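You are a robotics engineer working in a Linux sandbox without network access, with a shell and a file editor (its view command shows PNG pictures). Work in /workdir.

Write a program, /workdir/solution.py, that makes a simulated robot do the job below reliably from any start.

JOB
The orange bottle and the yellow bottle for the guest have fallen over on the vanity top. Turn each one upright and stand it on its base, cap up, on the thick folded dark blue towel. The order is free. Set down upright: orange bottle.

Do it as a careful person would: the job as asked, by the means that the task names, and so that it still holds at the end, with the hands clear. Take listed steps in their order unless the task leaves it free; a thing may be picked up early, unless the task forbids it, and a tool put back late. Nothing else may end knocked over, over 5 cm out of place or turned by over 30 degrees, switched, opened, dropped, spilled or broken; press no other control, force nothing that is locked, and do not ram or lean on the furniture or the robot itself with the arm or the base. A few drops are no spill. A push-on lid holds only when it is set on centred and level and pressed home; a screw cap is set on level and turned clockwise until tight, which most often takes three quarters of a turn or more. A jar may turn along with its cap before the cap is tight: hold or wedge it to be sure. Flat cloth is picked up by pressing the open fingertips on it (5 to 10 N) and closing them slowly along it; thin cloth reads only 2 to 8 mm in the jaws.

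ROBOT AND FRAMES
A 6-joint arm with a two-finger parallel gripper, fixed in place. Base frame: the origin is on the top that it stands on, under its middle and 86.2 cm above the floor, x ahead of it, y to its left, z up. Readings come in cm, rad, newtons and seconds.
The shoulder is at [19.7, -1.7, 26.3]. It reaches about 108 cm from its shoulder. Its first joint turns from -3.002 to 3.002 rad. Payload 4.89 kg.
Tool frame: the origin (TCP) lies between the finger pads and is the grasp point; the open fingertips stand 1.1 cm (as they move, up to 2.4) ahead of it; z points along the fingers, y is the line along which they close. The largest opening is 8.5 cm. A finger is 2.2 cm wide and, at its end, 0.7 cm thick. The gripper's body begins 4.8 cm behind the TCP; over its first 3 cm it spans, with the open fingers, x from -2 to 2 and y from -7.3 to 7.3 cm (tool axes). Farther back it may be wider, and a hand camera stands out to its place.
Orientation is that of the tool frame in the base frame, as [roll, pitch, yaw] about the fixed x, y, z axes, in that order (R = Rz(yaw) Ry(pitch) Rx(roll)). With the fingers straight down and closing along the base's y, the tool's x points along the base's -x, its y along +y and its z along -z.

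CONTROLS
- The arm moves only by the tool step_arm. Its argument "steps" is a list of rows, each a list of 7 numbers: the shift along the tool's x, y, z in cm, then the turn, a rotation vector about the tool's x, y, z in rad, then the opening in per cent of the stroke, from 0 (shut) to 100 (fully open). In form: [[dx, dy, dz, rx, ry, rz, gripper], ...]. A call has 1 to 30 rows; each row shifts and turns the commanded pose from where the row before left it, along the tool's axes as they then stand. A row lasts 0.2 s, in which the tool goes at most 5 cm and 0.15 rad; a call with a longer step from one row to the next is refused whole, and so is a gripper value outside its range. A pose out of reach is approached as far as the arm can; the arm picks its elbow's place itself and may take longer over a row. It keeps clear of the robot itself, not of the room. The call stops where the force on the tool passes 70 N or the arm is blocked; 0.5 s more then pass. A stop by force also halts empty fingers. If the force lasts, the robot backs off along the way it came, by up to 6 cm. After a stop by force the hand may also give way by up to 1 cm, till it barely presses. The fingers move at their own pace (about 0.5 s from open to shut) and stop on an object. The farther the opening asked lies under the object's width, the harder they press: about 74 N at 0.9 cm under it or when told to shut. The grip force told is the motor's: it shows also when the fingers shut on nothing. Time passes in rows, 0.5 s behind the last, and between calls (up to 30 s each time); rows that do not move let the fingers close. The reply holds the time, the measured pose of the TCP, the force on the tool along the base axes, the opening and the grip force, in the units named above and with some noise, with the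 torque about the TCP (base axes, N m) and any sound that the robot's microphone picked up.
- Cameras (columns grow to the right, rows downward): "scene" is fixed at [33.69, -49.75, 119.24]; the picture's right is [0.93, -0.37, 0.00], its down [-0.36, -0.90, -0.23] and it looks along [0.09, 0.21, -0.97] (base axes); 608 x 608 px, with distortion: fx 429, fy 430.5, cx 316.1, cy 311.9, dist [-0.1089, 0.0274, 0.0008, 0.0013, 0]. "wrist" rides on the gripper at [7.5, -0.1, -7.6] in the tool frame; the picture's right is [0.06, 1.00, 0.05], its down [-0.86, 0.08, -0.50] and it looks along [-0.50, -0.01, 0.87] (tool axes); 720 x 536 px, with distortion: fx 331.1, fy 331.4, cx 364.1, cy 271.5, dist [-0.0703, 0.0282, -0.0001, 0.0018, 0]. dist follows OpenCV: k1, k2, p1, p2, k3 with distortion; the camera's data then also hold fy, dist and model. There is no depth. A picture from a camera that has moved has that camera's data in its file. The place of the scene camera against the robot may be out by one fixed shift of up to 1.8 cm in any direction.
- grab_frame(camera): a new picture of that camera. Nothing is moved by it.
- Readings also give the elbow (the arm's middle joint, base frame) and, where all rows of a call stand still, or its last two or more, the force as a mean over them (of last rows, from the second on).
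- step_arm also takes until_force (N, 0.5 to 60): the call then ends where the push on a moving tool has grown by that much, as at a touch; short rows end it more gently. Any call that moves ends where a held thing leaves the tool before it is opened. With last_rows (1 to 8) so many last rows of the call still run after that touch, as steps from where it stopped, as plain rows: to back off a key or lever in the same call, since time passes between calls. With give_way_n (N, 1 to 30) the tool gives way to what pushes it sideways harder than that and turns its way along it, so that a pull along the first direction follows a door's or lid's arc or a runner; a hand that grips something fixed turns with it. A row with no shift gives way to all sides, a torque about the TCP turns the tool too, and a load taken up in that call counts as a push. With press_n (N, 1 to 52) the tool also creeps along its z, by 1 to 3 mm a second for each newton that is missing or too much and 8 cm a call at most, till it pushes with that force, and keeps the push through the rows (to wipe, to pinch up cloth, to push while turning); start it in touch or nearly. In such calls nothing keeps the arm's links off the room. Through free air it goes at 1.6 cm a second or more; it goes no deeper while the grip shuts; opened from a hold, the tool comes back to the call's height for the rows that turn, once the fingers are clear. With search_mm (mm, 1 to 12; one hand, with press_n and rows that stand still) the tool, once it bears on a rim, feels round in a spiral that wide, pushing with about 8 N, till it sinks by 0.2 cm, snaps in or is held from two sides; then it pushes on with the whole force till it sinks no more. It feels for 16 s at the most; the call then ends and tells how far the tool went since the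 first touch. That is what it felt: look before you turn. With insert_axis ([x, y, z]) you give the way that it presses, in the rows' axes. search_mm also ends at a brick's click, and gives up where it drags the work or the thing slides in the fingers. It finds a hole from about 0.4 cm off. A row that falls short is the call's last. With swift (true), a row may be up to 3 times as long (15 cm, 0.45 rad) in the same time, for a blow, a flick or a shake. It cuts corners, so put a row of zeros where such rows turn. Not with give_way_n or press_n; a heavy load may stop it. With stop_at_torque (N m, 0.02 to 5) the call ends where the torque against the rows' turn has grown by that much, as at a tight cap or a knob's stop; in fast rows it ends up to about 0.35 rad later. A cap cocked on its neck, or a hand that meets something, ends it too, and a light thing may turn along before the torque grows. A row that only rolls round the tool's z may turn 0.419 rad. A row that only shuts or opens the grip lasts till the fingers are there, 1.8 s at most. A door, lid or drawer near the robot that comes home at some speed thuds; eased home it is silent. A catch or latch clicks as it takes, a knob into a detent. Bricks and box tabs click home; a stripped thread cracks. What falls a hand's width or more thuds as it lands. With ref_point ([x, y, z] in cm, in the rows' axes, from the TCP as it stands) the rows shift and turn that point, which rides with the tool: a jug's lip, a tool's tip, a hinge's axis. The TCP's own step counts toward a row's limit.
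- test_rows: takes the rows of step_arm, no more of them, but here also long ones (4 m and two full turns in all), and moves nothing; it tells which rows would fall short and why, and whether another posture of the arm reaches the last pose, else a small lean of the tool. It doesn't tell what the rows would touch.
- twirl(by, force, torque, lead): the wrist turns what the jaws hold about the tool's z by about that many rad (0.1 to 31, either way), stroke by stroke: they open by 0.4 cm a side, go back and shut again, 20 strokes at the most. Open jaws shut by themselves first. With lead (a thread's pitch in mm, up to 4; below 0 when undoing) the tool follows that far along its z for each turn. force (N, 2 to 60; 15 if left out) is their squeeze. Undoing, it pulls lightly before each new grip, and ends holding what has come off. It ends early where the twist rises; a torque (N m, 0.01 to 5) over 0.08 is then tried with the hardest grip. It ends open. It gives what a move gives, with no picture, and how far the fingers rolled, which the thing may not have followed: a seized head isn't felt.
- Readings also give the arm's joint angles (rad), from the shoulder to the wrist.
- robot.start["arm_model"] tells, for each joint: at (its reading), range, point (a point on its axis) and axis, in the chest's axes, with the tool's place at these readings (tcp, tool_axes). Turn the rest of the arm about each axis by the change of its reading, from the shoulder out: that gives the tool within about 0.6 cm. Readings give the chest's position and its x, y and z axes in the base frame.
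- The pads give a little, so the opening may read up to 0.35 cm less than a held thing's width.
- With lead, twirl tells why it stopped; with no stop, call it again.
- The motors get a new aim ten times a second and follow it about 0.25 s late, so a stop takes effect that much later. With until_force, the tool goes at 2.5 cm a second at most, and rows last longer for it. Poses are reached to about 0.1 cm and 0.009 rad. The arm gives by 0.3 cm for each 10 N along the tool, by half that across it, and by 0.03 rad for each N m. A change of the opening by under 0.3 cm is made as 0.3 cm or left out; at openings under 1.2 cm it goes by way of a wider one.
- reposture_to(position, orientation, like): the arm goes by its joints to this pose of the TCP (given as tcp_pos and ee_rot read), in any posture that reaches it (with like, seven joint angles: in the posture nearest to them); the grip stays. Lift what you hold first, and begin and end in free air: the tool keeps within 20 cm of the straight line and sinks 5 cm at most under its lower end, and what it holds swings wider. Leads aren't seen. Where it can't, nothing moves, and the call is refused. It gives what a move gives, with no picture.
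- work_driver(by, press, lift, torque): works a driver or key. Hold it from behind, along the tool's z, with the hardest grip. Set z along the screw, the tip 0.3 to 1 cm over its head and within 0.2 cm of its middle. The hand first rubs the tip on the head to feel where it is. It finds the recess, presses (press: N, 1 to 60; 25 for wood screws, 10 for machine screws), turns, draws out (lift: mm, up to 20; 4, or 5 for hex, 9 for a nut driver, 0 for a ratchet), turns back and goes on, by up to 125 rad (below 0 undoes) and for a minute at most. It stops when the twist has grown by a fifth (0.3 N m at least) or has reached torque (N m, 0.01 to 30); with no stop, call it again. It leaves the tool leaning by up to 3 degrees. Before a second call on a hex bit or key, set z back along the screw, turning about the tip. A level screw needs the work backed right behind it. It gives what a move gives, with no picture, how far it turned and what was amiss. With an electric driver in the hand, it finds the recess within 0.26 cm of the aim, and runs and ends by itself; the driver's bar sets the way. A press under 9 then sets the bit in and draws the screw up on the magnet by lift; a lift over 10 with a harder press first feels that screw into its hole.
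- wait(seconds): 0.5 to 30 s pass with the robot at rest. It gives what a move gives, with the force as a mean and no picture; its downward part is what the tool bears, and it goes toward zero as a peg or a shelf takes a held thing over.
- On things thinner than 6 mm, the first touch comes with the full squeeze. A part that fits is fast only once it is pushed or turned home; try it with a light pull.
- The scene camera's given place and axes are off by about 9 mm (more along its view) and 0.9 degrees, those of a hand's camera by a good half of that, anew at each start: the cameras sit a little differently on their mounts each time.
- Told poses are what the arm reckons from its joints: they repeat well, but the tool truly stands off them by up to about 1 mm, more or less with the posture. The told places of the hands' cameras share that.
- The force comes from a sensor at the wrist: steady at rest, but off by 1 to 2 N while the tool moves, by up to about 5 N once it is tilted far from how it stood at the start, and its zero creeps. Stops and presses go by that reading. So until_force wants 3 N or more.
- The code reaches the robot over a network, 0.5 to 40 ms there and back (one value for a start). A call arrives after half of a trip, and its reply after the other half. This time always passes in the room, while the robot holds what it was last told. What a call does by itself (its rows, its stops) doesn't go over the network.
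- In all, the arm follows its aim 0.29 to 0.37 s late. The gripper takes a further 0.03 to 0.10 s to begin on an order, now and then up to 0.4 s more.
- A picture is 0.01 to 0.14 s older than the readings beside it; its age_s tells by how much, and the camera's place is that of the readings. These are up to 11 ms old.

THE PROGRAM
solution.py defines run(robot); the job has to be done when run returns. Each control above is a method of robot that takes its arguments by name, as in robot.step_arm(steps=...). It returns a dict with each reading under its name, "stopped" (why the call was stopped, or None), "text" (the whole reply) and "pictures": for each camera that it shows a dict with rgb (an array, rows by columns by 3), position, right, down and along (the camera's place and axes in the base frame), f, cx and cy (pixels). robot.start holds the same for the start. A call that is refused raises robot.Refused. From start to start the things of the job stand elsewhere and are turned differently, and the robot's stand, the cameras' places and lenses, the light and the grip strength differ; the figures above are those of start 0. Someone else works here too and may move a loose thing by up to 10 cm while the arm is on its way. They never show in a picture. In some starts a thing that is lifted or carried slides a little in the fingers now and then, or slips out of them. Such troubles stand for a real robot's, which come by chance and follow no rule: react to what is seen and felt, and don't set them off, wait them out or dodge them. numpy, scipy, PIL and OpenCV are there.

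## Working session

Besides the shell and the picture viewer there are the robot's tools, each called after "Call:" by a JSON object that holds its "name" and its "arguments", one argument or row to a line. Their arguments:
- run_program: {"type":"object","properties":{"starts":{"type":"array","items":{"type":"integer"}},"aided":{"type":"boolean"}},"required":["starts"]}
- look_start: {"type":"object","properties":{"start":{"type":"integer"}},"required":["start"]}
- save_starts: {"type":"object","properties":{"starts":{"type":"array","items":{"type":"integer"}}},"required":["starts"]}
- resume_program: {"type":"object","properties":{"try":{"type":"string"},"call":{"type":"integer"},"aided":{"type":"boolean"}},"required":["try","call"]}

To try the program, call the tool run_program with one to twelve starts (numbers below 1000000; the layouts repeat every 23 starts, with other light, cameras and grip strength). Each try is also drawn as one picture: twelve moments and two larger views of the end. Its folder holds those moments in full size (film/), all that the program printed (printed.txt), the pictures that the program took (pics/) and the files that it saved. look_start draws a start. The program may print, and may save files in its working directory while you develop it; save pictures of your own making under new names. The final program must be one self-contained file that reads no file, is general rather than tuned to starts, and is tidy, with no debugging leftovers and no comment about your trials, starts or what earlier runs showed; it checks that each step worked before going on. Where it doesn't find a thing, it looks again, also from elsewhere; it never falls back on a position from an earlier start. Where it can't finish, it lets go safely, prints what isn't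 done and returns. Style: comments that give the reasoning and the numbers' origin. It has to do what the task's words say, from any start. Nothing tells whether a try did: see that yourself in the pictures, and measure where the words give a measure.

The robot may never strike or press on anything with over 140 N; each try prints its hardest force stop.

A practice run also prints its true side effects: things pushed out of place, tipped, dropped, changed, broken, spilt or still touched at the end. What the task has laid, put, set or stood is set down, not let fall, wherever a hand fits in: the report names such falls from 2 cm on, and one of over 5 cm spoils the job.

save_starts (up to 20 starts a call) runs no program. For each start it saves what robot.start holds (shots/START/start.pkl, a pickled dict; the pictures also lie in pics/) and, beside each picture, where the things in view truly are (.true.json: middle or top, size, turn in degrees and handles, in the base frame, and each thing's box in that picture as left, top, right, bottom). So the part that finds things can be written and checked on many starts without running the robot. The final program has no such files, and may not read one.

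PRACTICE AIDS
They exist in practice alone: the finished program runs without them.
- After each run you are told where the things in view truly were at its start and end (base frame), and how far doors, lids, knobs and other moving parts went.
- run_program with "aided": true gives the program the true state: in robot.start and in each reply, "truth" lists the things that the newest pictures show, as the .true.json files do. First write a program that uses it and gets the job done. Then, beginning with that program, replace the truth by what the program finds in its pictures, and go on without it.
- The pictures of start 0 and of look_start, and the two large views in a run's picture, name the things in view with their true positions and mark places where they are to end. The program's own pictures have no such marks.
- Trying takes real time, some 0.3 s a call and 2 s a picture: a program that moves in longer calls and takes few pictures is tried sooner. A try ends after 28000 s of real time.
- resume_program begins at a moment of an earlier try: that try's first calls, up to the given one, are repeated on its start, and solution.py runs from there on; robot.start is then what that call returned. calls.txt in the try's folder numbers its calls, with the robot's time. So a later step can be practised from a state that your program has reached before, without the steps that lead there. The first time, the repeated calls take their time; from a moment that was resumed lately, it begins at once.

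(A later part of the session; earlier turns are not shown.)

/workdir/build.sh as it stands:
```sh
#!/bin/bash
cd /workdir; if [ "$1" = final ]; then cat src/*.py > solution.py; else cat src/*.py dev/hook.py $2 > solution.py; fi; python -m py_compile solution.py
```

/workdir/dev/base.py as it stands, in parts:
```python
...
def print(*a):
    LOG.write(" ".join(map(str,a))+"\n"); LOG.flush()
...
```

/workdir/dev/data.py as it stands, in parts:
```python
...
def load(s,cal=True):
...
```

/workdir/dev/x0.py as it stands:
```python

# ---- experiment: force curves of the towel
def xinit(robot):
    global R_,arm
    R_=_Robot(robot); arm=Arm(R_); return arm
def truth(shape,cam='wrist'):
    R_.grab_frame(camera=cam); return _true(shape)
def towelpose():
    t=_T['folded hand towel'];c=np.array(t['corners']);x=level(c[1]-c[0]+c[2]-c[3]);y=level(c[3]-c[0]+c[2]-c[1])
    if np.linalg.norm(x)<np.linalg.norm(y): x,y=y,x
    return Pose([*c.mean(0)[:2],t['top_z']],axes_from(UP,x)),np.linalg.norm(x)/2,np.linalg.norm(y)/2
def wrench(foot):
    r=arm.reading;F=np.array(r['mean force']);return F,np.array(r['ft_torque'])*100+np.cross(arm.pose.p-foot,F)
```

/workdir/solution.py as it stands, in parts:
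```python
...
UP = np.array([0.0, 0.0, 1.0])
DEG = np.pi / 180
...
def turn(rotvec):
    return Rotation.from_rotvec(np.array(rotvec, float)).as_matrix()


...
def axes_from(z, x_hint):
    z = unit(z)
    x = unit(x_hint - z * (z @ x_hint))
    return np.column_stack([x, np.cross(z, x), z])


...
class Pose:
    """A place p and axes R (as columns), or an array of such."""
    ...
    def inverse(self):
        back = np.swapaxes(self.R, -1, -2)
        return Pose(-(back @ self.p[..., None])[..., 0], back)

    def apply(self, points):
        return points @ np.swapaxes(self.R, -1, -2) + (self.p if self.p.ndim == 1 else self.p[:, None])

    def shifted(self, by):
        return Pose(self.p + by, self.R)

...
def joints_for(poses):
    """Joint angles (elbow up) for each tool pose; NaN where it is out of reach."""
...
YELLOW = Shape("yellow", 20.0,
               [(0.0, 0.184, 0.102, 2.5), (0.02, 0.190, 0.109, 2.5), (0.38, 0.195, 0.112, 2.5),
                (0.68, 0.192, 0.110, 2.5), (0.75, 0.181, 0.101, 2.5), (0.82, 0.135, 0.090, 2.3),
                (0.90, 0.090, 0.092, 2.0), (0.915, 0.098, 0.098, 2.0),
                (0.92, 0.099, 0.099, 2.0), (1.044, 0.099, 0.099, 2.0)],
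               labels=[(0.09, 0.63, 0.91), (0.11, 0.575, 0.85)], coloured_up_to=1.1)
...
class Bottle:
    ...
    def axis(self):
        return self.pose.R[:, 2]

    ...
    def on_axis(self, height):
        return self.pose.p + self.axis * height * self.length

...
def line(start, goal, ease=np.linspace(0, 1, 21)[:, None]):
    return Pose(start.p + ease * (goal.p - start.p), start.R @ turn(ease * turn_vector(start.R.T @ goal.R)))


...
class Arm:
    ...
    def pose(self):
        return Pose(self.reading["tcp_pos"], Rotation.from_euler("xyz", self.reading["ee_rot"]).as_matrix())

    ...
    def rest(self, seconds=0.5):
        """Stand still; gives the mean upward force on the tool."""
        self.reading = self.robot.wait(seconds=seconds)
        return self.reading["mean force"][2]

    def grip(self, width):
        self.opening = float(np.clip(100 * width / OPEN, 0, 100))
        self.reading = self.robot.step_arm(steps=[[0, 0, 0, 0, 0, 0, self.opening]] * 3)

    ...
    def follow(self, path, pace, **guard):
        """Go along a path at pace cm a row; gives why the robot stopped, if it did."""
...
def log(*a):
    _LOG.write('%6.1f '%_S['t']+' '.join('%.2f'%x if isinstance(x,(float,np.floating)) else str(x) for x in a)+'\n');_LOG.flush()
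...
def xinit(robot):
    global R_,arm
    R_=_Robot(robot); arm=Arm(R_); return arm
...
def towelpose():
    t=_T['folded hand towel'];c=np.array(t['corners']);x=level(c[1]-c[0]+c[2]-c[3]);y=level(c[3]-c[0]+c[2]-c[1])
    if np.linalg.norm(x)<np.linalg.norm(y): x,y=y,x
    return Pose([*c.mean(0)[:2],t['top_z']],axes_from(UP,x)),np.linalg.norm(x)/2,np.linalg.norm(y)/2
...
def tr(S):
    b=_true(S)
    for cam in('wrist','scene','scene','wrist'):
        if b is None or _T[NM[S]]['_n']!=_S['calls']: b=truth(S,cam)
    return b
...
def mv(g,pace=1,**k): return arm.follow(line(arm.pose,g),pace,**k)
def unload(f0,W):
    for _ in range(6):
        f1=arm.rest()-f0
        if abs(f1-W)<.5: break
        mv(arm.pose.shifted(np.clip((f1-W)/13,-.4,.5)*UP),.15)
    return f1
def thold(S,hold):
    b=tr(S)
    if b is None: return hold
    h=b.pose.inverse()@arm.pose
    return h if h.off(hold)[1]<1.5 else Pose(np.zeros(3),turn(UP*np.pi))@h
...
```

View /workdir/runs/025_start8/film.png

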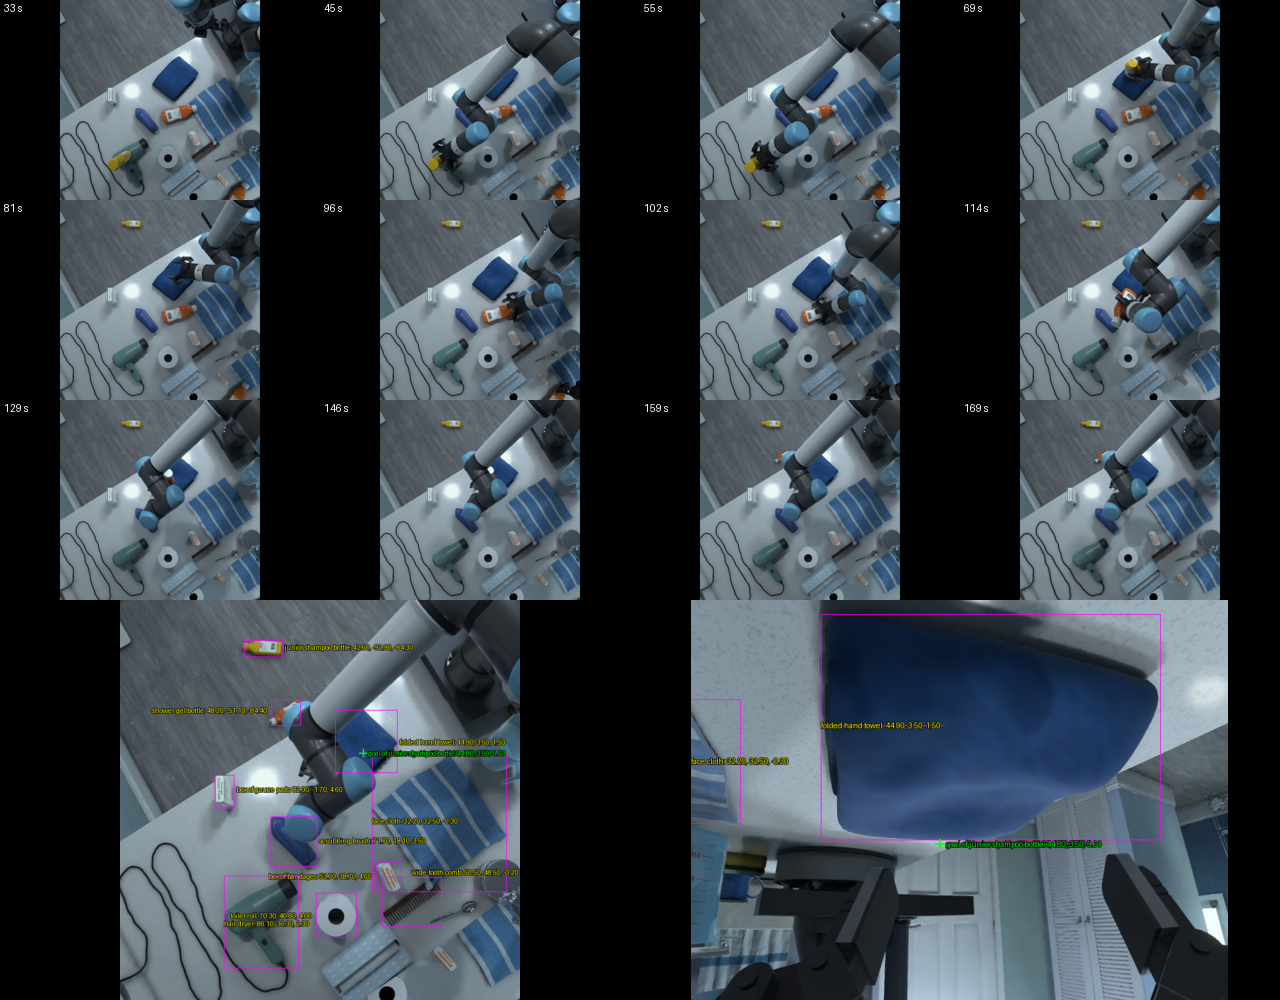

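```bash
cd /workdir && cut -c1-190 runs/024_start8/log.txt | tail -48; tail -5 runs/024_start8/calls.txt | cut -c1-200; sed -n 76,84p runs/025_start8/calls.txt | cut -c1-200
```

```text
  52.2     #11 step_arm 3  [89.11, 30.04, 22.05] F [-1.7, 0.6, -3.3] w 4.55 46.40 q [0.21 0.85 1.39 3.11 1.63 0.04] s88 j0 
  53.2     #12 wait 0 {'seconds': 0.5} [89.04, 30.03, 22.15] F [-2.05, 0.67, -3.55] w 4.55 46.10 q [0.21 0.85 1.4  3.11 1.63 0.04] s88 j0 
  53.2 LIFT -5.84 4.55 tilt40.0 h0.582 s0.78 cam-1
  54.5     #13 step_arm 3  [89.13, 30.03, 23.15] F [-1.9, 0.7, -3.6] w 4.55 45.90 q [0.21 0.83 1.39 3.09 1.63 0.04] s88 j0 
  55.5     #14 wait 0 {'seconds': 0.5} [89.12, 30.03, 23.11] F [-1.76, 0.68, -3.45] w 4.55 46.10 q [0.21 0.83 1.39 3.09 1.63 0.04] s88 j0 
  55.5 LIFT -5.74 4.55 tilt40.0 h0.585 s0.80 cam-1
  56.5     #15 wait 0 {'seconds': 0.5} [89.12, 30.03, 23.11] F [-1.77, 0.71, -3.46] w 4.55 46.20 q [0.21 0.83 1.39 3.09 1.63 0.04] s88 j0 
  62.1     #16 step_arm 24  [46.62, 3.01, 24.3] F [-2.0, 1.9, -3.2] w 4.53 44.20 q [0.12 0.07 2.57 3.25 2.24 0.73] s88 j0 
  63.1     #17 wait 0 {'seconds': 0.5} [46.64, 2.98, 24.28] F [-2.05, 1.88, -3.09] w 4.53 44.10 q [0.11 0.07 2.57 3.26 2.24 0.73] s88 j0 
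  63.1 HOLD tilt40.0 h0.638 s0.59 cam-1 5.75
  65.1     #18 step_arm 7  [47.26, 3.4, 17.92] F [-2.4, 2.0, -2.9] w 4.53 43.70 q [0.14 0.35 2.57 3.48 2.29 0.74] s88 j3 
  66.1     #19 wait 0 {'seconds': 0.5} [47.26, 3.41, 17.94] F [-2.39, 2.09, -2.94] w 4.53 43.30 q [0.14 0.35 2.57 3.48 2.29 0.74] s88 j3 
  68.9     #20 step_arm 11  [47.23, 3.4, 15.2] F [-2.0, 2.0, 1.0] w 4.53 44.00 q [0.14 0.46 2.57 3.58 2.28 0.74] s88 j3 
  69.9     #21 wait 0 {'seconds': 0.5} [47.24, 3.39, 15.16] F [-1.96, 1.94, 0.9] w 4.53 43.60 q [0.14 0.46 2.57 3.58 2.28 0.74] s88 j3 
  71.0     #22 step_arm 2  [47.23, 3.38, 15.05] F [-1.9, 1.9, 1.7] w 4.53 44.00 q [0.14 0.46 2.57 3.59 2.28 0.74] s88 j3 
  72.0     #23 wait 0 {'seconds': 0.5} [47.23, 3.38, 15.05] F [-2.07, 1.85, 1.65] w 4.53 44.00 q [0.14 0.46 2.57 3.59 2.28 0.74] s88 j3 
  72.8     #24 step_arm 1  [47.27, 3.37, 14.96] F [-2.1, 2.1, 2.3] w 4.53 43.80 q [0.14 0.47 2.57 3.6  2.28 0.74] s88 j3 
  73.8     #25 wait 0 {'seconds': 0.5} [47.27, 3.37, 14.96] F [-2.18, 1.97, 2.33] w 4.53 43.80 q [0.14 0.47 2.57 3.6  2.28 0.74] s88 j3 
  75.7     #26 step_arm 3  [47.27, 3.37, 14.93] F [-2.32, 1.98, 1.77] w 4.95 0.00 q [0.14 0.47 2.57 3.6  2.28 0.74] s88 j6 
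  77.2     #27 wait 0 {'seconds': 1} [47.27, 3.37, 14.93] F [-2.36, 1.96, 1.79] w 4.95 0.00 q [0.14 0.47 2.57 3.6  2.28 0.74] s88 j6 
  77.2 YREL [-5.99 -1.83 56.95]
  78.6     #28 step_arm 3  [47.27, 3.37, 14.93] F [-2.31, 1.99, 1.83] w 5.55 0.00 q [0.14 0.47 2.57 3.6  2.28 0.74] s88 j6 
  80.1     #29 wait 0 {'seconds': 1} [47.27, 3.37, 14.93] F [-2.33, 2.0, 1.84] w 5.55 0.10 q [0.14 0.47 2.57 3.6  2.28 0.74] s88 j6 
  80.1 YREL [-5.99 -1.83 56.95]
  81.6     #30 step_arm 3  [47.27, 3.37, 14.92] F [-2.32, 2.0, 1.84] w 7.55 0.00 q [0.14 0.47 2.57 3.6  2.28 0.74] s88 j6 
  83.1     #31 wait 0 {'seconds': 1} [47.27, 3.37, 14.92] F [-2.32, 1.97, 1.84] w 7.55 0.00 q [0.14 0.47 2.57 3.6  2.28 0.74] s88 j6 
  83.1 YREL [-5.99 -1.83 56.95]
  86.1     #32 step_arm 12  [42.92, 8.59, 20.65] F [-2.2, 2.0, 1.8] w 7.55 0.00 q [0.33 0.15 2.58 3.12 2.37 0.98] s88 j6 
  87.5     #33 step_arm 3  [42.82, 8.64, 20.62] F [-2.19, 1.91, 1.94] w 8.53 0.10 q [0.34 0.15 2.58 3.12 2.37 0.98] s88 j6 
  89.5     #34 step_arm 7  [42.82, 8.61, 30.62] F [-2.3, 2.0, 1.8] w 8.53 0.00 q [ 0.34 -0.18  2.47  2.68  2.37  0.98] s88 j6 
  89.5 yellow mid[48.3  1.9 12.2] ax[ 0.09 -0.06  0.99] lean 6.3 L 20.3 | err[0. 0. 0.] ax[0. 0. 0.] truelean 6.3 L 20.3
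  89.5     snap 1 scene
  96.3     #36 step_arm 30  [50.59, 23.72, 8.71] F [-2.1, 0.5, 1.8] w 8.53 0.00 q [ 0.4   0.63  2.4   3.63  1.95 -2.6 ] s88 j6 
  97.1     #37 step_arm 1  [50.7, 23.91, 8.49] F [-1.4, 0.8, 1.8] w 8.53 0.10 q [ 0.41  0.64  2.4   3.64  1.95 -2.64] s88 j6 
  98.1     #38 wait 0 {'seconds': 0.5} [50.69, 23.9, 8.48] F [-1.62, 0.71, 1.95] w 8.53 0.10 q [ 0.4   0.64  2.4   3.64  1.95 -2.64] s88 j6 
 102.0     #39 step_arm 12 {'until_force': 7} [55.56, 22.73, 2.2] F [-1.9, 0.7, 2.1] w 8.53 0.10 q [ 0.33  0.86  2.27  3.74  1.92 -2.7 ] s88 j6 
 103.4     #40 step_arm 3  [55.54, 22.73, 2.25] F [-1.63, 0.37, 2.58] w 6.53 45.90 q [ 0.33  0.85  2.27  3.74  1.91 -2.71] s88 j6 
 106.5     #41 step_arm 12  [55.53, 22.75, 26.22] F [-1.6, 0.9, -3.3] w 6.53 46.40 q [ 0.33  0.16  2.25  3.04  1.91 -2.71] s89 j6 
 107.5     #42 wait 0 {'seconds': 0.5} [55.54, 22.75, 26.2] F [-1.62, 0.79, -3.33] w 6.53 46.50 q [ 0.33  0.16  2.25  3.04  1.91 -2.71] s89 j6 
 107.5 OHOLD [[-0.0791921365433268, -0.4262345424514642, 7.775171748787919], [[-0.023896533918606775, -0.9995649883213886, 0.017285536981507314], [-0.6594145723475875, 0.028755634430415903, 
 114.1     #43 step_arm 30  [59.53, 17.64, 23.06] F [-0.3, 0.9, -4.4] w 6.53 46.50 q [ 0.24  0.33  1.79  2.08  1.96 -0.14] s57 j6 
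 120.7     #44 step_arm 30  [56.27, 10.82, 30.9] F [-0.1, 1.6, -5.4] w 6.53 46.30 q [0.15 0.51 1.31 1.07 2.01 2.56] s6 j6 
 121.9     #45 step_arm 3  [55.97, 10.44, 31.76] F [-0.4, 1.6, -5.5] w 6.53 46.30 q [0.14 0.52 1.28 1.01 2.01 2.74] s2 j6 
 122.9     #46 wait 0 {'seconds': 0.5} [55.97, 10.45, 31.76] F [-0.38, 1.7, -5.4] w 6.53 46.80 q [0.14 0.52 1.28 1.01 2.01 2.74] s2 j6 
 126.0     #47 step_arm 12  [54.4, 8.99, 14.8] F [-0.4, 1.5, -4.3] w 6.53 46.00 q [0.13 0.64 1.55 1.42 2.02 2.72] s2 j6 
 127.0     #48 wait 0 {'seconds': 0.5} [54.4, 8.99, 14.81] F [-0.48, 1.62, -4.58] w 6.53 46.50 q [0.13 0.64 1.55 1.42 2.02 2.72] s2 j6 
 127.0 OHOLD [[0.002730285868373983, -0.4609387034054535, 7.67293261587632], [[-0.018174667773067855, -0.9995376139149121, 0.02437703469707772], [-0.662297932593428, 0.03030037719379436, 0.7
 127.0 yellow mid[48.3  1.9 12.2] ax[ 0.09 -0.06  0.99] lean 6.3 L 20.3 | err[0. 0. 0.] ax[0. 0. 0.] truelean 6.3 L 20.3
75 120.7 s step_arm
76 121.9 s step_arm
77 122.9 s wait
78 126.0 s step_arm
79 127.0 s wait
76 121.4 s step_arm
77 122.5 s wait
78 125.5 s step_arm
79 126.5 s wait
80 126.5 s grab_frame
81 128.9 s step_arm
82 130.1 s step_arm
83 130.9 s step_arm
84 131.9 s step_arm
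```

```bash
cd /workdir; cat dev/x7.py; grep -v '    #\|snap' runs/020_start9/log.txt | cut -c1-150 | head -70; ls runs
```

```text
def scan(robot,S,T,W,trials,tilt=40,h=.6,press=-3.8):
  try:
    xinit(robot);arm.opening=0;nm='shower gel bottle' if S is ORANGE else 'junior shampoo bottle'
    if T is None: R_.grab_frame(camera='scene');T=towelpose()[0];log('towel',T.p,T.R[:,0])
    def tr():
        b=_true(S)
        if b is None or _T[nm]['_n']!=_S['calls']: b=truth(S) or truth(S,'scene')
        return b
    b=tr();hold=b.pose.inverse()@arm.pose;cam=np.sign(hold.R[2,0]);tw=np.array([0,0,0.]);tw[0]=-np.sign(hold.R[0,2])
    c,s=np.cos(tilt*DEG),np.sin(tilt*DEG);nom=Pose(h*b.length*UP+.5*tw,axes_from(-c*tw-s*UP,cam*(c*UP-s*tw)));arm_=h*b.length
    log('yaw now',np.degrees(np.arctan2(*(T.R.T@b.pose.R[:,0])[1::-1])));first=True
    for u,v,yaw in trials:
        Rz=T.R@turn(UP*yaw*DEG);w0=arm.width
        def to(z,pace=1):
            p=line(arm.pose,Pose(T.apply(np.array([u,v,z])),Rz)@hold)
            if np.isnan(joints_for(p)).any(): return False
            arm.follow(p,pace);return True
        def ln(): return (tr().axis@Rz)[:2]/DEG
        if not to(.5,2): log('TRIAL',u,v,yaw,'skip');continue
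        f0=arm.rest();hold=tr().pose.inverse()@arm.pose;to(press,.7);to(-2.4,.4)
        for _ in range(4):
            f1=arm.rest()-f0
            if abs(f1-W)<.8: break
            arm.follow(line(arm.pose,arm.pose.shifted((f1-W)/13*UP)),.2)
        z1=tr().pose.p[2]-T.p[2];out=[]
        if first: arm.grip(w0+.5);arm.rest(2);arm.grip(OPEN);l=ln();first=False
        else:
            gap=arm_*7*DEG;arm.grip(w0+2*gap);arm.rest(1);l=ln();p0=arm.pose;cur=l[1]
            for a in (3,-3,5,-5):
                if abs(cur)>5.5: break
                d=np.sign(a)*gap+(l[1]+a)*DEG*arm_
                arm.follow(Pose.join([line(p0,p0.shifted(d*Rz[:,1])),line(p0.shifted(d*Rz[:,1]),p0)]),.2);arm.rest(1);cur=ln()[1];out.append('%+d>%.0f'%(a,cur))
            log('TRIAL',u,v,yaw,'z%.1f'%z1,'%.0f,%.0f'%tuple(l),*out,'STABLE' if abs(cur)<=5.5 else '')
            arm.grip(w0+1.2)
        b=tr()
        if b.lean>15*DEG: return
        up=Pose(b.on_axis(h)-h*b.length*axes_from(Rz[:,1],b.axis)[:,0],axes_from(axes_from(Rz[:,1],b.axis)[:,0],Rz[:,0]))
        arm.follow(line(arm.pose,up@nom),1);arm.grip(0)
        if not 3.8<arm.width<5.5: return
        arm.follow(line(arm.pose,arm.pose.shifted(3.5*UP)),1);hold=tr().pose.inverse()@arm.pose
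  except Exception: log(traceback.format_exc())
   0.0 yaw now -90.00
 116.0 TRIAL 0 0 -90 z-2.7 -1,0 +3>8 
 133.9 TRIAL -1.30 0 -90 z-2.7 2,8 
 155.9 TRIAL -2.60 0 -90 z-2.7 0,-1 +3>-7 
 178.3 TRIAL -3.90 0 -90 z-2.6 -1,-0 +3>9 
 203.0 TRIAL -5.20 0 -90 z-2.6 0,-1 +3>-7 
 226.2 TRIAL -6.50 0 -90 z-2.7 -0,1 +3>9 
 249.0 TRIAL -7.80 0 -90 z-2.7 -1,-0 +3>-6 
 278.0 TRIAL 0 1.50 -90 z-2.6 0,1 +3>7 
 300.4 TRIAL -1.30 1.50 -90 z-2.7 0,-1 +3>6 
 322.8 TRIAL -2.60 1.50 -90 z-2.7 1,0 +3>-7 
 345.0 TRIAL -3.90 1.50 -90 z-2.7 -1,0 +3>7 
 367.7 TRIAL -5.20 1.50 -90 z-2.8 0,0 +3>7 
 392.7 TRIAL -6.50 1.50 -90 z-2.6 -1,-0 +3>7 
 428.3 TRIAL -7.80 1.50 -90 z-2.7 0,0 +3>-5 -3>-5 +5>7 
 472.3 TRIAL 0 3 -90 z-2.7 -1,-5 +3>-5 -3>-5 +5>-5 -5>-6 
 494.9 Traceback (most recent call last):
  File "solution.py", line 1473, in scan
    arm.follow(Pose.join([line(p0,p0.shifted(d*Rz[:,1])),line(p0.shifted(d*Rz[:,1]),p0)]),.2);arm.rest(1);cur=ln()[1];out.append('%+d>%.0f'%(a,cur))
                                                                                                              ~~^^
  File "solution.py", line 1459, in ln
    def ln(): return (tr().axis@Rz)[:2]/DEG
                      ^^^^^^^^^
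AttributeError: 'NoneType' object has no attribute 'axis'

003_start3
004_start14
005_start14
006_start14
006_start5
007_start14
008_start14
009_start0
009_start1
009_start15
009_start17
009_start21
009_start6
009_start8
009_start9
010_start15
010_start6
010_start8
010_start9
011_start8
012_start8
013_start8
014_start9
015_start9
016_start9
017_start9
018_start9
019_start9
020_start9
021_start14
022_start8
023_start8
024_start8
025_start8
```

```bash
cd /workdir && cut -c1-130 runs/019_start9/log.txt | grep -v snap | head -60; python - <<'E'
import json,glob
for t in json.load(open(glob.glob('shots/9/pics/*scene.true.json')[0])).get('things',[]) if isinstance(json.load(open(glob.glob('shots/9/pics/*scene.true.json')[0])),dict) else json.load(open(glob.glob('shots/9/pics/*scene.true.json')[0])):
    if 'towel' in t['name']: print(t)
E
```

```text
 129.3     #2 step_arm 3  [34.95, -0.33, 9.16] F [0.88, 0.97, 0.17] w 8.53 0.20 q [ 0.23  0.55  2.31  1.9   2.56 -0.55] 
 131.9     #3 step_arm 10  [36.94, 6.93, 13.54] F [0.9, 0.2, 0.5] w 8.53 0.10 q [ 0.38  0.5   2.11  1.54  2.43 -0.41] 
 131.9 OUT 2.1,-1.3
 134.8     #4 step_arm 11  [36.97, 6.89, 35.6] F [1.1, 0.8, 0.4] w 8.53 0.10 q [ 0.38  0.11  1.89  0.94  2.43 -0.41] 
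 155.3     #5 wait 0 {'seconds': 20} [36.98, 6.89, 35.57] F [0.92, 0.74, 0.07] w 8.53 0.00 q [ 0.38  0.11  1.89  0.94  2.43 -0.41]
 155.3 OUT 2.1,-1.3
 157.2     #6 step_arm 3  [36.98, 6.89, 35.57] F [0.91, 0.78, 0.05] w 0.00 54.50 q [ 0.38  0.11  1.89  0.94  2.43 -0.41] 
 157.2 [[ 0.37  0.11  1.89  0.94  2.43 -0.41]] [[-0.58  0.01  1.86  1.4   1.36  2.68]]
 163.9     #7 step_arm 30  [37.75, 2.11, 30.81] F [0.9, 1.4, -0.7] w 0.00 54.60 q [-0.18  0.05  1.88  1.21  1.81  1.37] 
 169.0     #8 step_arm 22  [46.23, -4.17, 31.74] F [0.9, -0.2, -0.4] w 0.00 54.80 q [-0.58  0.01  1.86  1.4   1.36  2.68] 
 170.0     #9 wait 0 {'seconds': 0.5} [46.21, -4.19, 31.72] F [0.77, -0.36, -0.33] w 0.00 54.40 q [-0.58  0.01  1.86  1.4   1.36  
 173.7     #10 step_arm 15  [46.16, -4.26, 8.68] F [0.6, -0.1, 0.1] w 0.00 54.60 q [-0.58  0.36  2.16  2.05  1.36  2.68] 
 173.7 OVER 2.1,-1.3
 174.7     #11 wait 0 {'seconds': 0.5} [46.16, -4.26, 8.69] F [0.69, -0.15, -0.07] w 0.00 54.70 q [-0.58  0.36  2.16  2.05  1.36  
 176.6     #12 step_arm 6  [46.1, -4.24, 7.68] F [1.2, -0.3, -0.4] w 0.00 54.40 q [-0.58  0.38  2.17  2.08  1.36  2.68] 
 178.1     #13 wait 0 {'seconds': 1} [46.1, -4.24, 7.68] F [1.1, -0.37, -0.29] w 0.00 54.70 q [-0.58  0.38  2.17  2.08  1.36  2.68
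 178.1 POKE 1 -0.22 55.9,-9.4 55.9,-9.4
{'name': 'folded hand towel', 'centre': [39.7, -1.8, 1.7], 'corners': [[49.6, -13.2, 3.4], [53.8, 3.7, 3.4], [29.8, 9.6, 3.4], [25.7, -7.3, 3.4]], 'top_z': 4.6, 'box': [154, 225, 243, 338]}
```

```bash
cd /workdir && tail -5 runs/020_start9/solution.py | cut -c1-300; tail -3 runs/021_start14/solution.py | cut -c1-300; cat > dev/x11.py <<'E'
def scan(robot,S,T,W,trials,tilt=40,h=.55,press=-3.8):
  try:
    xinit(robot);arm.opening=0
    if T is None: R_.grab_frame(camera='scene');T=towelpose()[0];log('towel',T.p,T.R[:,0])
    b=tr(S);hold=b.pose.inverse()@arm.pose;cam=np.sign(hold.R[2,0]);tw=np.array([0,0,0.]);tw[0]=-np.sign(hold.R[0,2])
    c,s=np.cos(tilt*DEG),np.sin(tilt*DEG);nom=Pose(h*b.length*UP+.5*tw,axes_from(-c*tw-s*UP,cam*(c*UP-s*tw)))
    log('yaw now',np.degrees(np.arctan2(*(T.R.T@b.pose.R[:,0])[1::-1])))
    for u,v,yaw in trials:
        Rz=T.R@turn(UP*yaw*DEG);w0=arm.width
        def to(z,pace=1):
            p=line(arm.pose,Pose(T.apply(np.array([u,v,z])),Rz)@hold)
            if np.isnan(joints_for(p)).any(): return False
            arm.follow(p,pace);return True
        def ln(): return (tr(S).axis@Rz)[:2]/DEG
        if not to(.5,2): log('TRIAL',u,v,yaw,'skip');continue
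        f0=arm.rest();hold=thold(S,hold);to(press,.7);to(-2.4,.4);unload(f0,W)
        arm.grip(w0+.4);out=[ln()];p0=arm.pose
        for k in range(6):
            if abs(out[-1][0])>6: break
            mv(p0.shifted((.3 if k%2 else -.3)*Rz[:,1]),.3);out.append(ln())
        log('TRIAL',u,v,yaw,*['%.1f,%.0f'%tuple(l) for l in out])
        b=tr(S)
        if b.lean>15*DEG: return
        up=Pose(b.on_axis(h)-h*b.length*axes_from(Rz[:,1],b.axis)[:,0],axes_from(axes_from(Rz[:,1],b.axis)[:,0],Rz[:,0]))
        arm.grip(w0+1.2);arm.follow(line(arm.pose,up@nom),1);arm.grip(0)
        if not 3.8<arm.width<5.5: return
        arm.follow(line(arm.pose,arm.pose.shifted(3.5*UP)),1);hold=thold(S,nom)
  except Exception: log(traceback.format_exc())
E
cat > dev/xr.py <<'E'
def run(robot):
    scan(robot,YELLOW,None,3.8,[(0,0,YAW)])
E
grep -v '    #\|snap' runs/021_start14/log.txt | cut -c1-150 | head
```

```text
        arm.follow(line(arm.pose,arm.pose.shifted(3.5*UP)),1);hold=tr().pose.inverse()@arm.pose
  except Exception: log(traceback.format_exc())
def run(robot):
    T=Pose([39.73,-1.8,4.6],axes_from(UP,np.array([-.97,.24,0])))
    scan(robot,ORANGE,T,4.3,[(5,0,-90)]+[(u,v,y) for y in(-90,-135,-180) for v in(0,1.5,3,4.5) for u in(0,-1.3,-2.6,-3.9,-5.2,-6.5,-7.8)])
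    xinit(robot);b=truth(YELLOW) or truth(YELLOW,'scene')
    if T.R[:,0]@b.pose.R[:,0]<0: T=Pose(T.p,T.R@turn(UP*np.pi))
    scan(robot,YELLOW,T,3.8,[(6,0,0)]+[(u,v,y) for y in(0,45,90,-45,-90) for v in(0,2) for u in(6,4,2,0,-3,-6)],h=.6)
   0.0 yaw now 0.46
  78.8 TRIAL 6 0 0 z-2.7 -1,-0 +3>8 
 100.8 TRIAL 4 0 0 z-2.7 -0,1 +3>11 
```

```bash
cd /workdir && tail -6 runs/021_start14/solution.py | head -5 > dev/xr.py; sed -i '1{/except/d}' dev/xr.py; echo "    scan(robot,YELLOW,T,3.8,[(u,v,y) for y in(0,45,-45,90,-90) for u,v in((2,0),(0,2),(-2,-1),(4,1))],h=.55)" >> dev/xr.py; cat dev/xr.py; ./build.sh dev "dev/x0.py dev/x8.py dev/x11.py dev/xr.py"
```

```text
def run(robot):
    t=[t for t in robot.grab_frame(camera='scene')['truth'] if 'towel' in t['name']][0];_T[t['name']]=t;T=towelpose()[0]
    xinit(robot);b=truth(YELLOW) or truth(YELLOW,'scene')
    if T.R[:,0]@b.pose.R[:,0]<0: T=Pose(T.p,T.R@turn(UP*np.pi))
    scan(robot,YELLOW,T,3.8,[(u,v,y) for y in(0,45,-45,90,-90) for u,v in((2,0),(0,2),(-2,-1),(4,1))],h=.55)
```

Call:
{"name": "resume_program", "arguments": {
  "try": "008_start14",
  "call": 39,
  "aided": true
}}

```text
start 14: the program ran to its end; ended at 220 s after 143 calls; force stops 0; side effects: spare shampoo is still touched; picture: runs/026_start14/film.png
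truly, at the start (base frame, cm): shower gel bottle middle [59.3, 16.6, 1.2], turned 92.0 degrees; folded hand towel middle [40.1, 6.5, 1.6]; junior shampoo bottle middle [102.0, 37.9, 17.7], turned -175.0 degrees
truly, at the end (base frame, cm): shower gel bottle middle [59.3, 16.6, 1.2], turned 92.0 degrees; folded hand towel middle [40.1, 6.5, 1.3]; junior shampoo bottle middle [38.7, 10.4, 15.5], turned -45.0 degrees; junior shampoo bottle flip lid middle [38.3, 10.3, 26.2], turned to -0.0 degrees (shut 0.0, open 150.0); shower gel bottle flip lid middle [49.6, 16.2, 1.2], turned to 0.0 degrees (shut 0.0, open 150.0); face cloth middle [41.5, 40.2, -0.6], its own corners [[54.4, 56.4, -0.8], [25.5, 53.8, -0.5], [28.6, 24.0, -0.7], [58.0, 27.7, -0.5]], 100% lying open; measuring jug middle [12.9, 34.2, 6.7], turned 31.0 degrees; sponge middle [-0.2, 24.1, 0.7]
truly, parts that move: junior shampoo bottle flip lid turns from 0 (shut) to 150 (open) degrees: -0 at the start, -0 to -0 on the way, -0 at the end; shower gel bottle flip lid turns from 0 (shut) to 150 (open) degrees: -0 at the start, -0 to -0 on the way, 0 at the end; top left vanity drawer slides from 0 (shut) to 647 (open) mm: 0 at the start, 0 to 0 on the way, 0 at the end
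```

```bash
cd /workdir && grep -v '    #\|snap' runs/026_start14/log.txt | cut -c1-150
```

```text
   0.0 yaw now 0.46
  56.0 TRIAL 2 0 0 -0.5,-0 -1.6,-3 -1.6,-1 -1.6,-3 -1.6,-0 -2.1,-3 -1.6,-1
  80.3 TRIAL 0 2 0 4.3,2 3.8,1 4.3,3 4.3,0 4.8,3 4.9,-0 4.8,3
 104.8 TRIAL -2 -1 0 0.5,0 0.5,0 0.5,0 6.4,1
 125.8 TRIAL 4 1 0 0.0,0 -1.6,-3 -1.6,-1 -1.1,-2 -1.6,-1 -1.6,-2 -2.1,1
 148.9 TRIAL 2 0 45 0.0,0 0.0,-1 1.1,0 1.1,-1 1.1,1 0.8,-2 0.7,2
 170.6 TRIAL 0 2 45 0.0,-1 0.4,-1 0.8,-1 0.4,-3 0.4,-1 0.4,-3 0.8,-1
 193.7 TRIAL -2 -1 45 0.4,0 2.7,-0 2.2,3 3.0,0 2.3,4 2.3,0 2.2,3
 214.3 TRIAL 4 1 45 -0.4,-0 0.0,0 -0.4,-0 -0.8,-1 -0.8,2 -1.1,-0 -0.4,2
 219.8 TRIAL 2 0 -45 skip
 219.8 TRIAL 0 2 -45 skip
 219.8 TRIAL -2 -1 -45 skip
 219.8 TRIAL 4 1 -45 skip
 219.8 TRIAL 2 0 90 skip
 219.8 TRIAL 0 2 90 skip
 219.8 TRIAL -2 -1 90 skip
 219.8 TRIAL 4 1 90 skip
 219.8 TRIAL 2 0 -90 skip
 219.8 TRIAL 0 2 -90 skip
 219.8 TRIAL -2 -1 -90 skip
 219.8 TRIAL 4 1 -90 skip
```

```bash
cd /workdir; cat > dev/x12.py <<'E'
def scan(robot,S,T,W,trials,tilt=40,h=.55,press=-3.8):
  try:
    xinit(robot);arm.opening=0
    b=tr(S);hold=b.pose.inverse()@arm.pose;cam=np.sign(hold.R[2,0]);tw=np.array([0,0,0.]);tw[0]=-np.sign(hold.R[0,2])
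    c,s=np.cos(tilt*DEG),np.sin(tilt*DEG);nom=Pose(h*b.length*UP+.5*tw,axes_from(-c*tw-s*UP,cam*(c*UP-s*tw)))
    for u,v,yaw,sg,var in trials:
        Rz=T.R@turn(UP*yaw*DEG);w0=arm.width;n=sg*Rz[:,1]
        def to(z,pace=1,a=0,d=0):
            p=line(arm.pose,Pose(T.apply(np.array([u,v,z]))+(d-3)*n,turn(np.cross(UP,n)*a*DEG)@Rz)@hold)
            if np.isnan(joints_for(p)).any(): return False
            arm.follow(p,pace);return True
        def ln(): return (tr(S).axis@Rz)[:2]/DEG*[1,sg]
        if not to(.5,2): log('TRIAL',u,v,yaw,'skip');continue
        f0=arm.rest();hold=thold(S,hold)
        if var=='B': to(.5,2,0,6);to(press,.7,0,6);to(.5,1,0,6);to(.5,2)
        a=5 if var=='C' else 0
        to(.5,1,a);to(press,.7,a);to(-2.4,.4,5);unload(f0,W)
        arm.grip(w0+.4);arm.rest(1);out=[ln()];arm.grip(w0+.9);out.append(ln());p0=arm.pose
        for k in range(1,13):
            if abs(out[-1][0])>7: break
            mv(p0.shifted(-.2*k*n),.2);out.append(ln())
            if out[-1][1]<min(out[-2][1]-2.5,5-k*1.05): break
        log('TRIAL',u,v,yaw,sg,var,'wide %.0f..%.0f'%(out[0][0],out[-1][0]),*['%.1f'%l[1] for l in out])
        b=tr(S)
        if b.lean>15*DEG: return
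        up=Pose(b.on_axis(h)-h*b.length*axes_from(Rz[:,1],b.axis)[:,0],axes_from(axes_from(Rz[:,1],b.axis)[:,0],Rz[:,0]))
        arm.follow(line(arm.pose,up@nom),1);arm.grip(0)
        if not 3.8<arm.width<5.5: return
        arm.follow(line(arm.pose,arm.pose.shifted(3.5*UP)),1);hold=thold(S,nom)
  except Exception: log(traceback.format_exc())
E
sed -i '$d' dev/xr.py; echo "    scan(robot,YELLOW,T,3.8,[(u,v,y,sg,var) for y,sg,u,v in((0,1,0,0),(45,-1,0,0),(0,-1,2,0),(45,1,1,1),(25,1,-1,1)) for var in 'CAB'],h=.55)" >> dev/xr.py; ./build.sh dev "dev/x0.py dev/x8.py dev/x12.py dev/xr.py"
```

```text
(no output)
```

Call:
{"name": "resume_program", "arguments": {
  "try": "008_start14",
  "call": 39,
  "aided": true
}}

```text
start 14: the program ran to its end; ended at 512 s after 365 calls; force stops 0; side effects: spare shampoo is still touched; picture: runs/027_start14/film.png
truly, at the start (base frame, cm): shower gel bottle middle [59.3, 16.6, 1.2], turned 92.0 degrees; folded hand towel middle [40.1, 6.5, 1.6]; junior shampoo bottle middle [102.0, 37.9, 17.7], turned -175.0 degrees
truly, at the end (base frame, cm): shower gel bottle middle [59.3, 16.6, 1.2], turned 92.0 degrees; folded hand towel middle [40.1, 6.5, 1.2]; junior shampoo bottle middle [41.3, 7.2, 15.5], turned -65.0 degrees; junior shampoo bottle flip lid middle [41.1, 7.4, 26.2], turned to -0.0 degrees (shut 0.0, open 150.0); shower gel bottle flip lid middle [49.6, 16.2, 1.2], turned to -0.0 degrees (shut 0.0, open 150.0); top left vanity drawer middle [46.3, 26.5, -13.4], slid to 0.0 (shut 0.0, open 64.7); face cloth middle [41.5, 40.2, -0.6], its own corners [[54.4, 56.4, -0.8], [25.5, 53.8, -0.5], [28.6, 24.0, -0.7], [58.0, 27.7, -0.5]], 100% lying open; measuring jug middle [12.9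, 34.2, 6.7], turned 31.0 degrees
truly, parts that move: junior shampoo bottle flip lid turns from 0 (shut) to 150 (open) degrees: -0 at the start, -0 to -0 on the way, -0 at the end; shower gel bottle flip lid turns from 0 (shut) to 150 (open) degrees: -0 at the start, -0 to -0 on the way, -0 at the end; top left vanity drawer slides from 0 (shut) to 647 (open) mm: 0 at the start, 0 to 0 on the way, 0 at the end
```

```bash
cd /workdir && grep -v '    #\|snap' runs/027_start14/log.txt | cut -c1-150
```

```text
  65.6 TRIAL 0 0 0 1 C wide 0..0 5.4 5.4 5.4 5.4 5.3 4.8 3.2 2.1 1.6 0.5 -0.5 -0.5 -2.7 -3.2
  95.4 TRIAL 0 0 0 1 A wide 2..1 7.5 7.5 7.5 7.0 5.9 4.3 3.2 2.1 0.0 -1.1 -3.2 -3.2 -4.3 -4.3
 132.3 TRIAL 0 0 0 1 B wide -0..1 5.4 5.4 5.4 5.4 5.3 5.3 2.7 2.2 0.5 -0.5 -2.1 -3.7 -3.8 -4.3
 162.7 TRIAL 0 0 45 -1 C wide 1..3 7.2 6.8 7.2 6.1 5.7 4.1 3.4 2.6 1.5 -0.0 -0.4 -2.3 -7.2
 191.9 TRIAL 0 0 45 -1 A wide 1..4 6.4 6.4 6.4 6.4 4.9 3.8 2.6 1.5 -0.4 -1.2 -4.2 -6.1 -6.8 -8.0
 232.2 TRIAL 0 0 45 -1 B wide 0..2 7.6 7.6 7.6 7.9 6.1 4.9 4.1 3.0 1.5 0.4 -1.5 -5.3 -7.2 -7.6
 263.8 TRIAL 2 0 0 -1 C wide -1..-2 8.0 8.0 8.0 7.5 5.9 4.3 4.3 1.6 1.1 -2.1 -4.8
 294.4 TRIAL 2 0 0 -1 A wide -1..-1 6.5 6.5 6.5 5.9 4.8 2.7 2.1 0.6 -1.6 -4.3
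 331.6 TRIAL 2 0 0 -1 B wide -1..-0 6.5 6.5 6.5 5.9 4.3 3.2 2.2 0.5 -0.5 -2.7 -3.2 -4.3 -4.8 -4.8
 364.2 TRIAL 1 1 45 1 C wide -3..-4 4.1 4.1 4.5 3.8 3.0 2.6 1.5 1.1 -0.0 -0.8 -0.8 -2.7 -3.0 -3.8
 394.3 TRIAL 1 1 45 1 A wide -0..-0 4.9 4.9 4.9 4.9 4.2 2.7 1.5 0.4 -1.1 -1.1 -3.0 -3.4 -3.8 -4.2
 431.6 TRIAL 1 1 45 1 B wide -0..0 4.5 4.5 4.5 3.8 3.8 3.4 1.9 1.5 -0.8 -1.5 -2.3 -2.3 -0.8 -1.1
 456.7 TRIAL -1 1 25 1 C wide 0..0 5.3 5.3 5.3 5.3 1.7
 480.2 TRIAL -1 1 25 1 A wide 0..-0 4.5 4.5 3.4 3.4 3.4 0.7
 507.7 TRIAL -1 1 25 1 B wide -0..0 4.8 4.8 4.8 1.7
```

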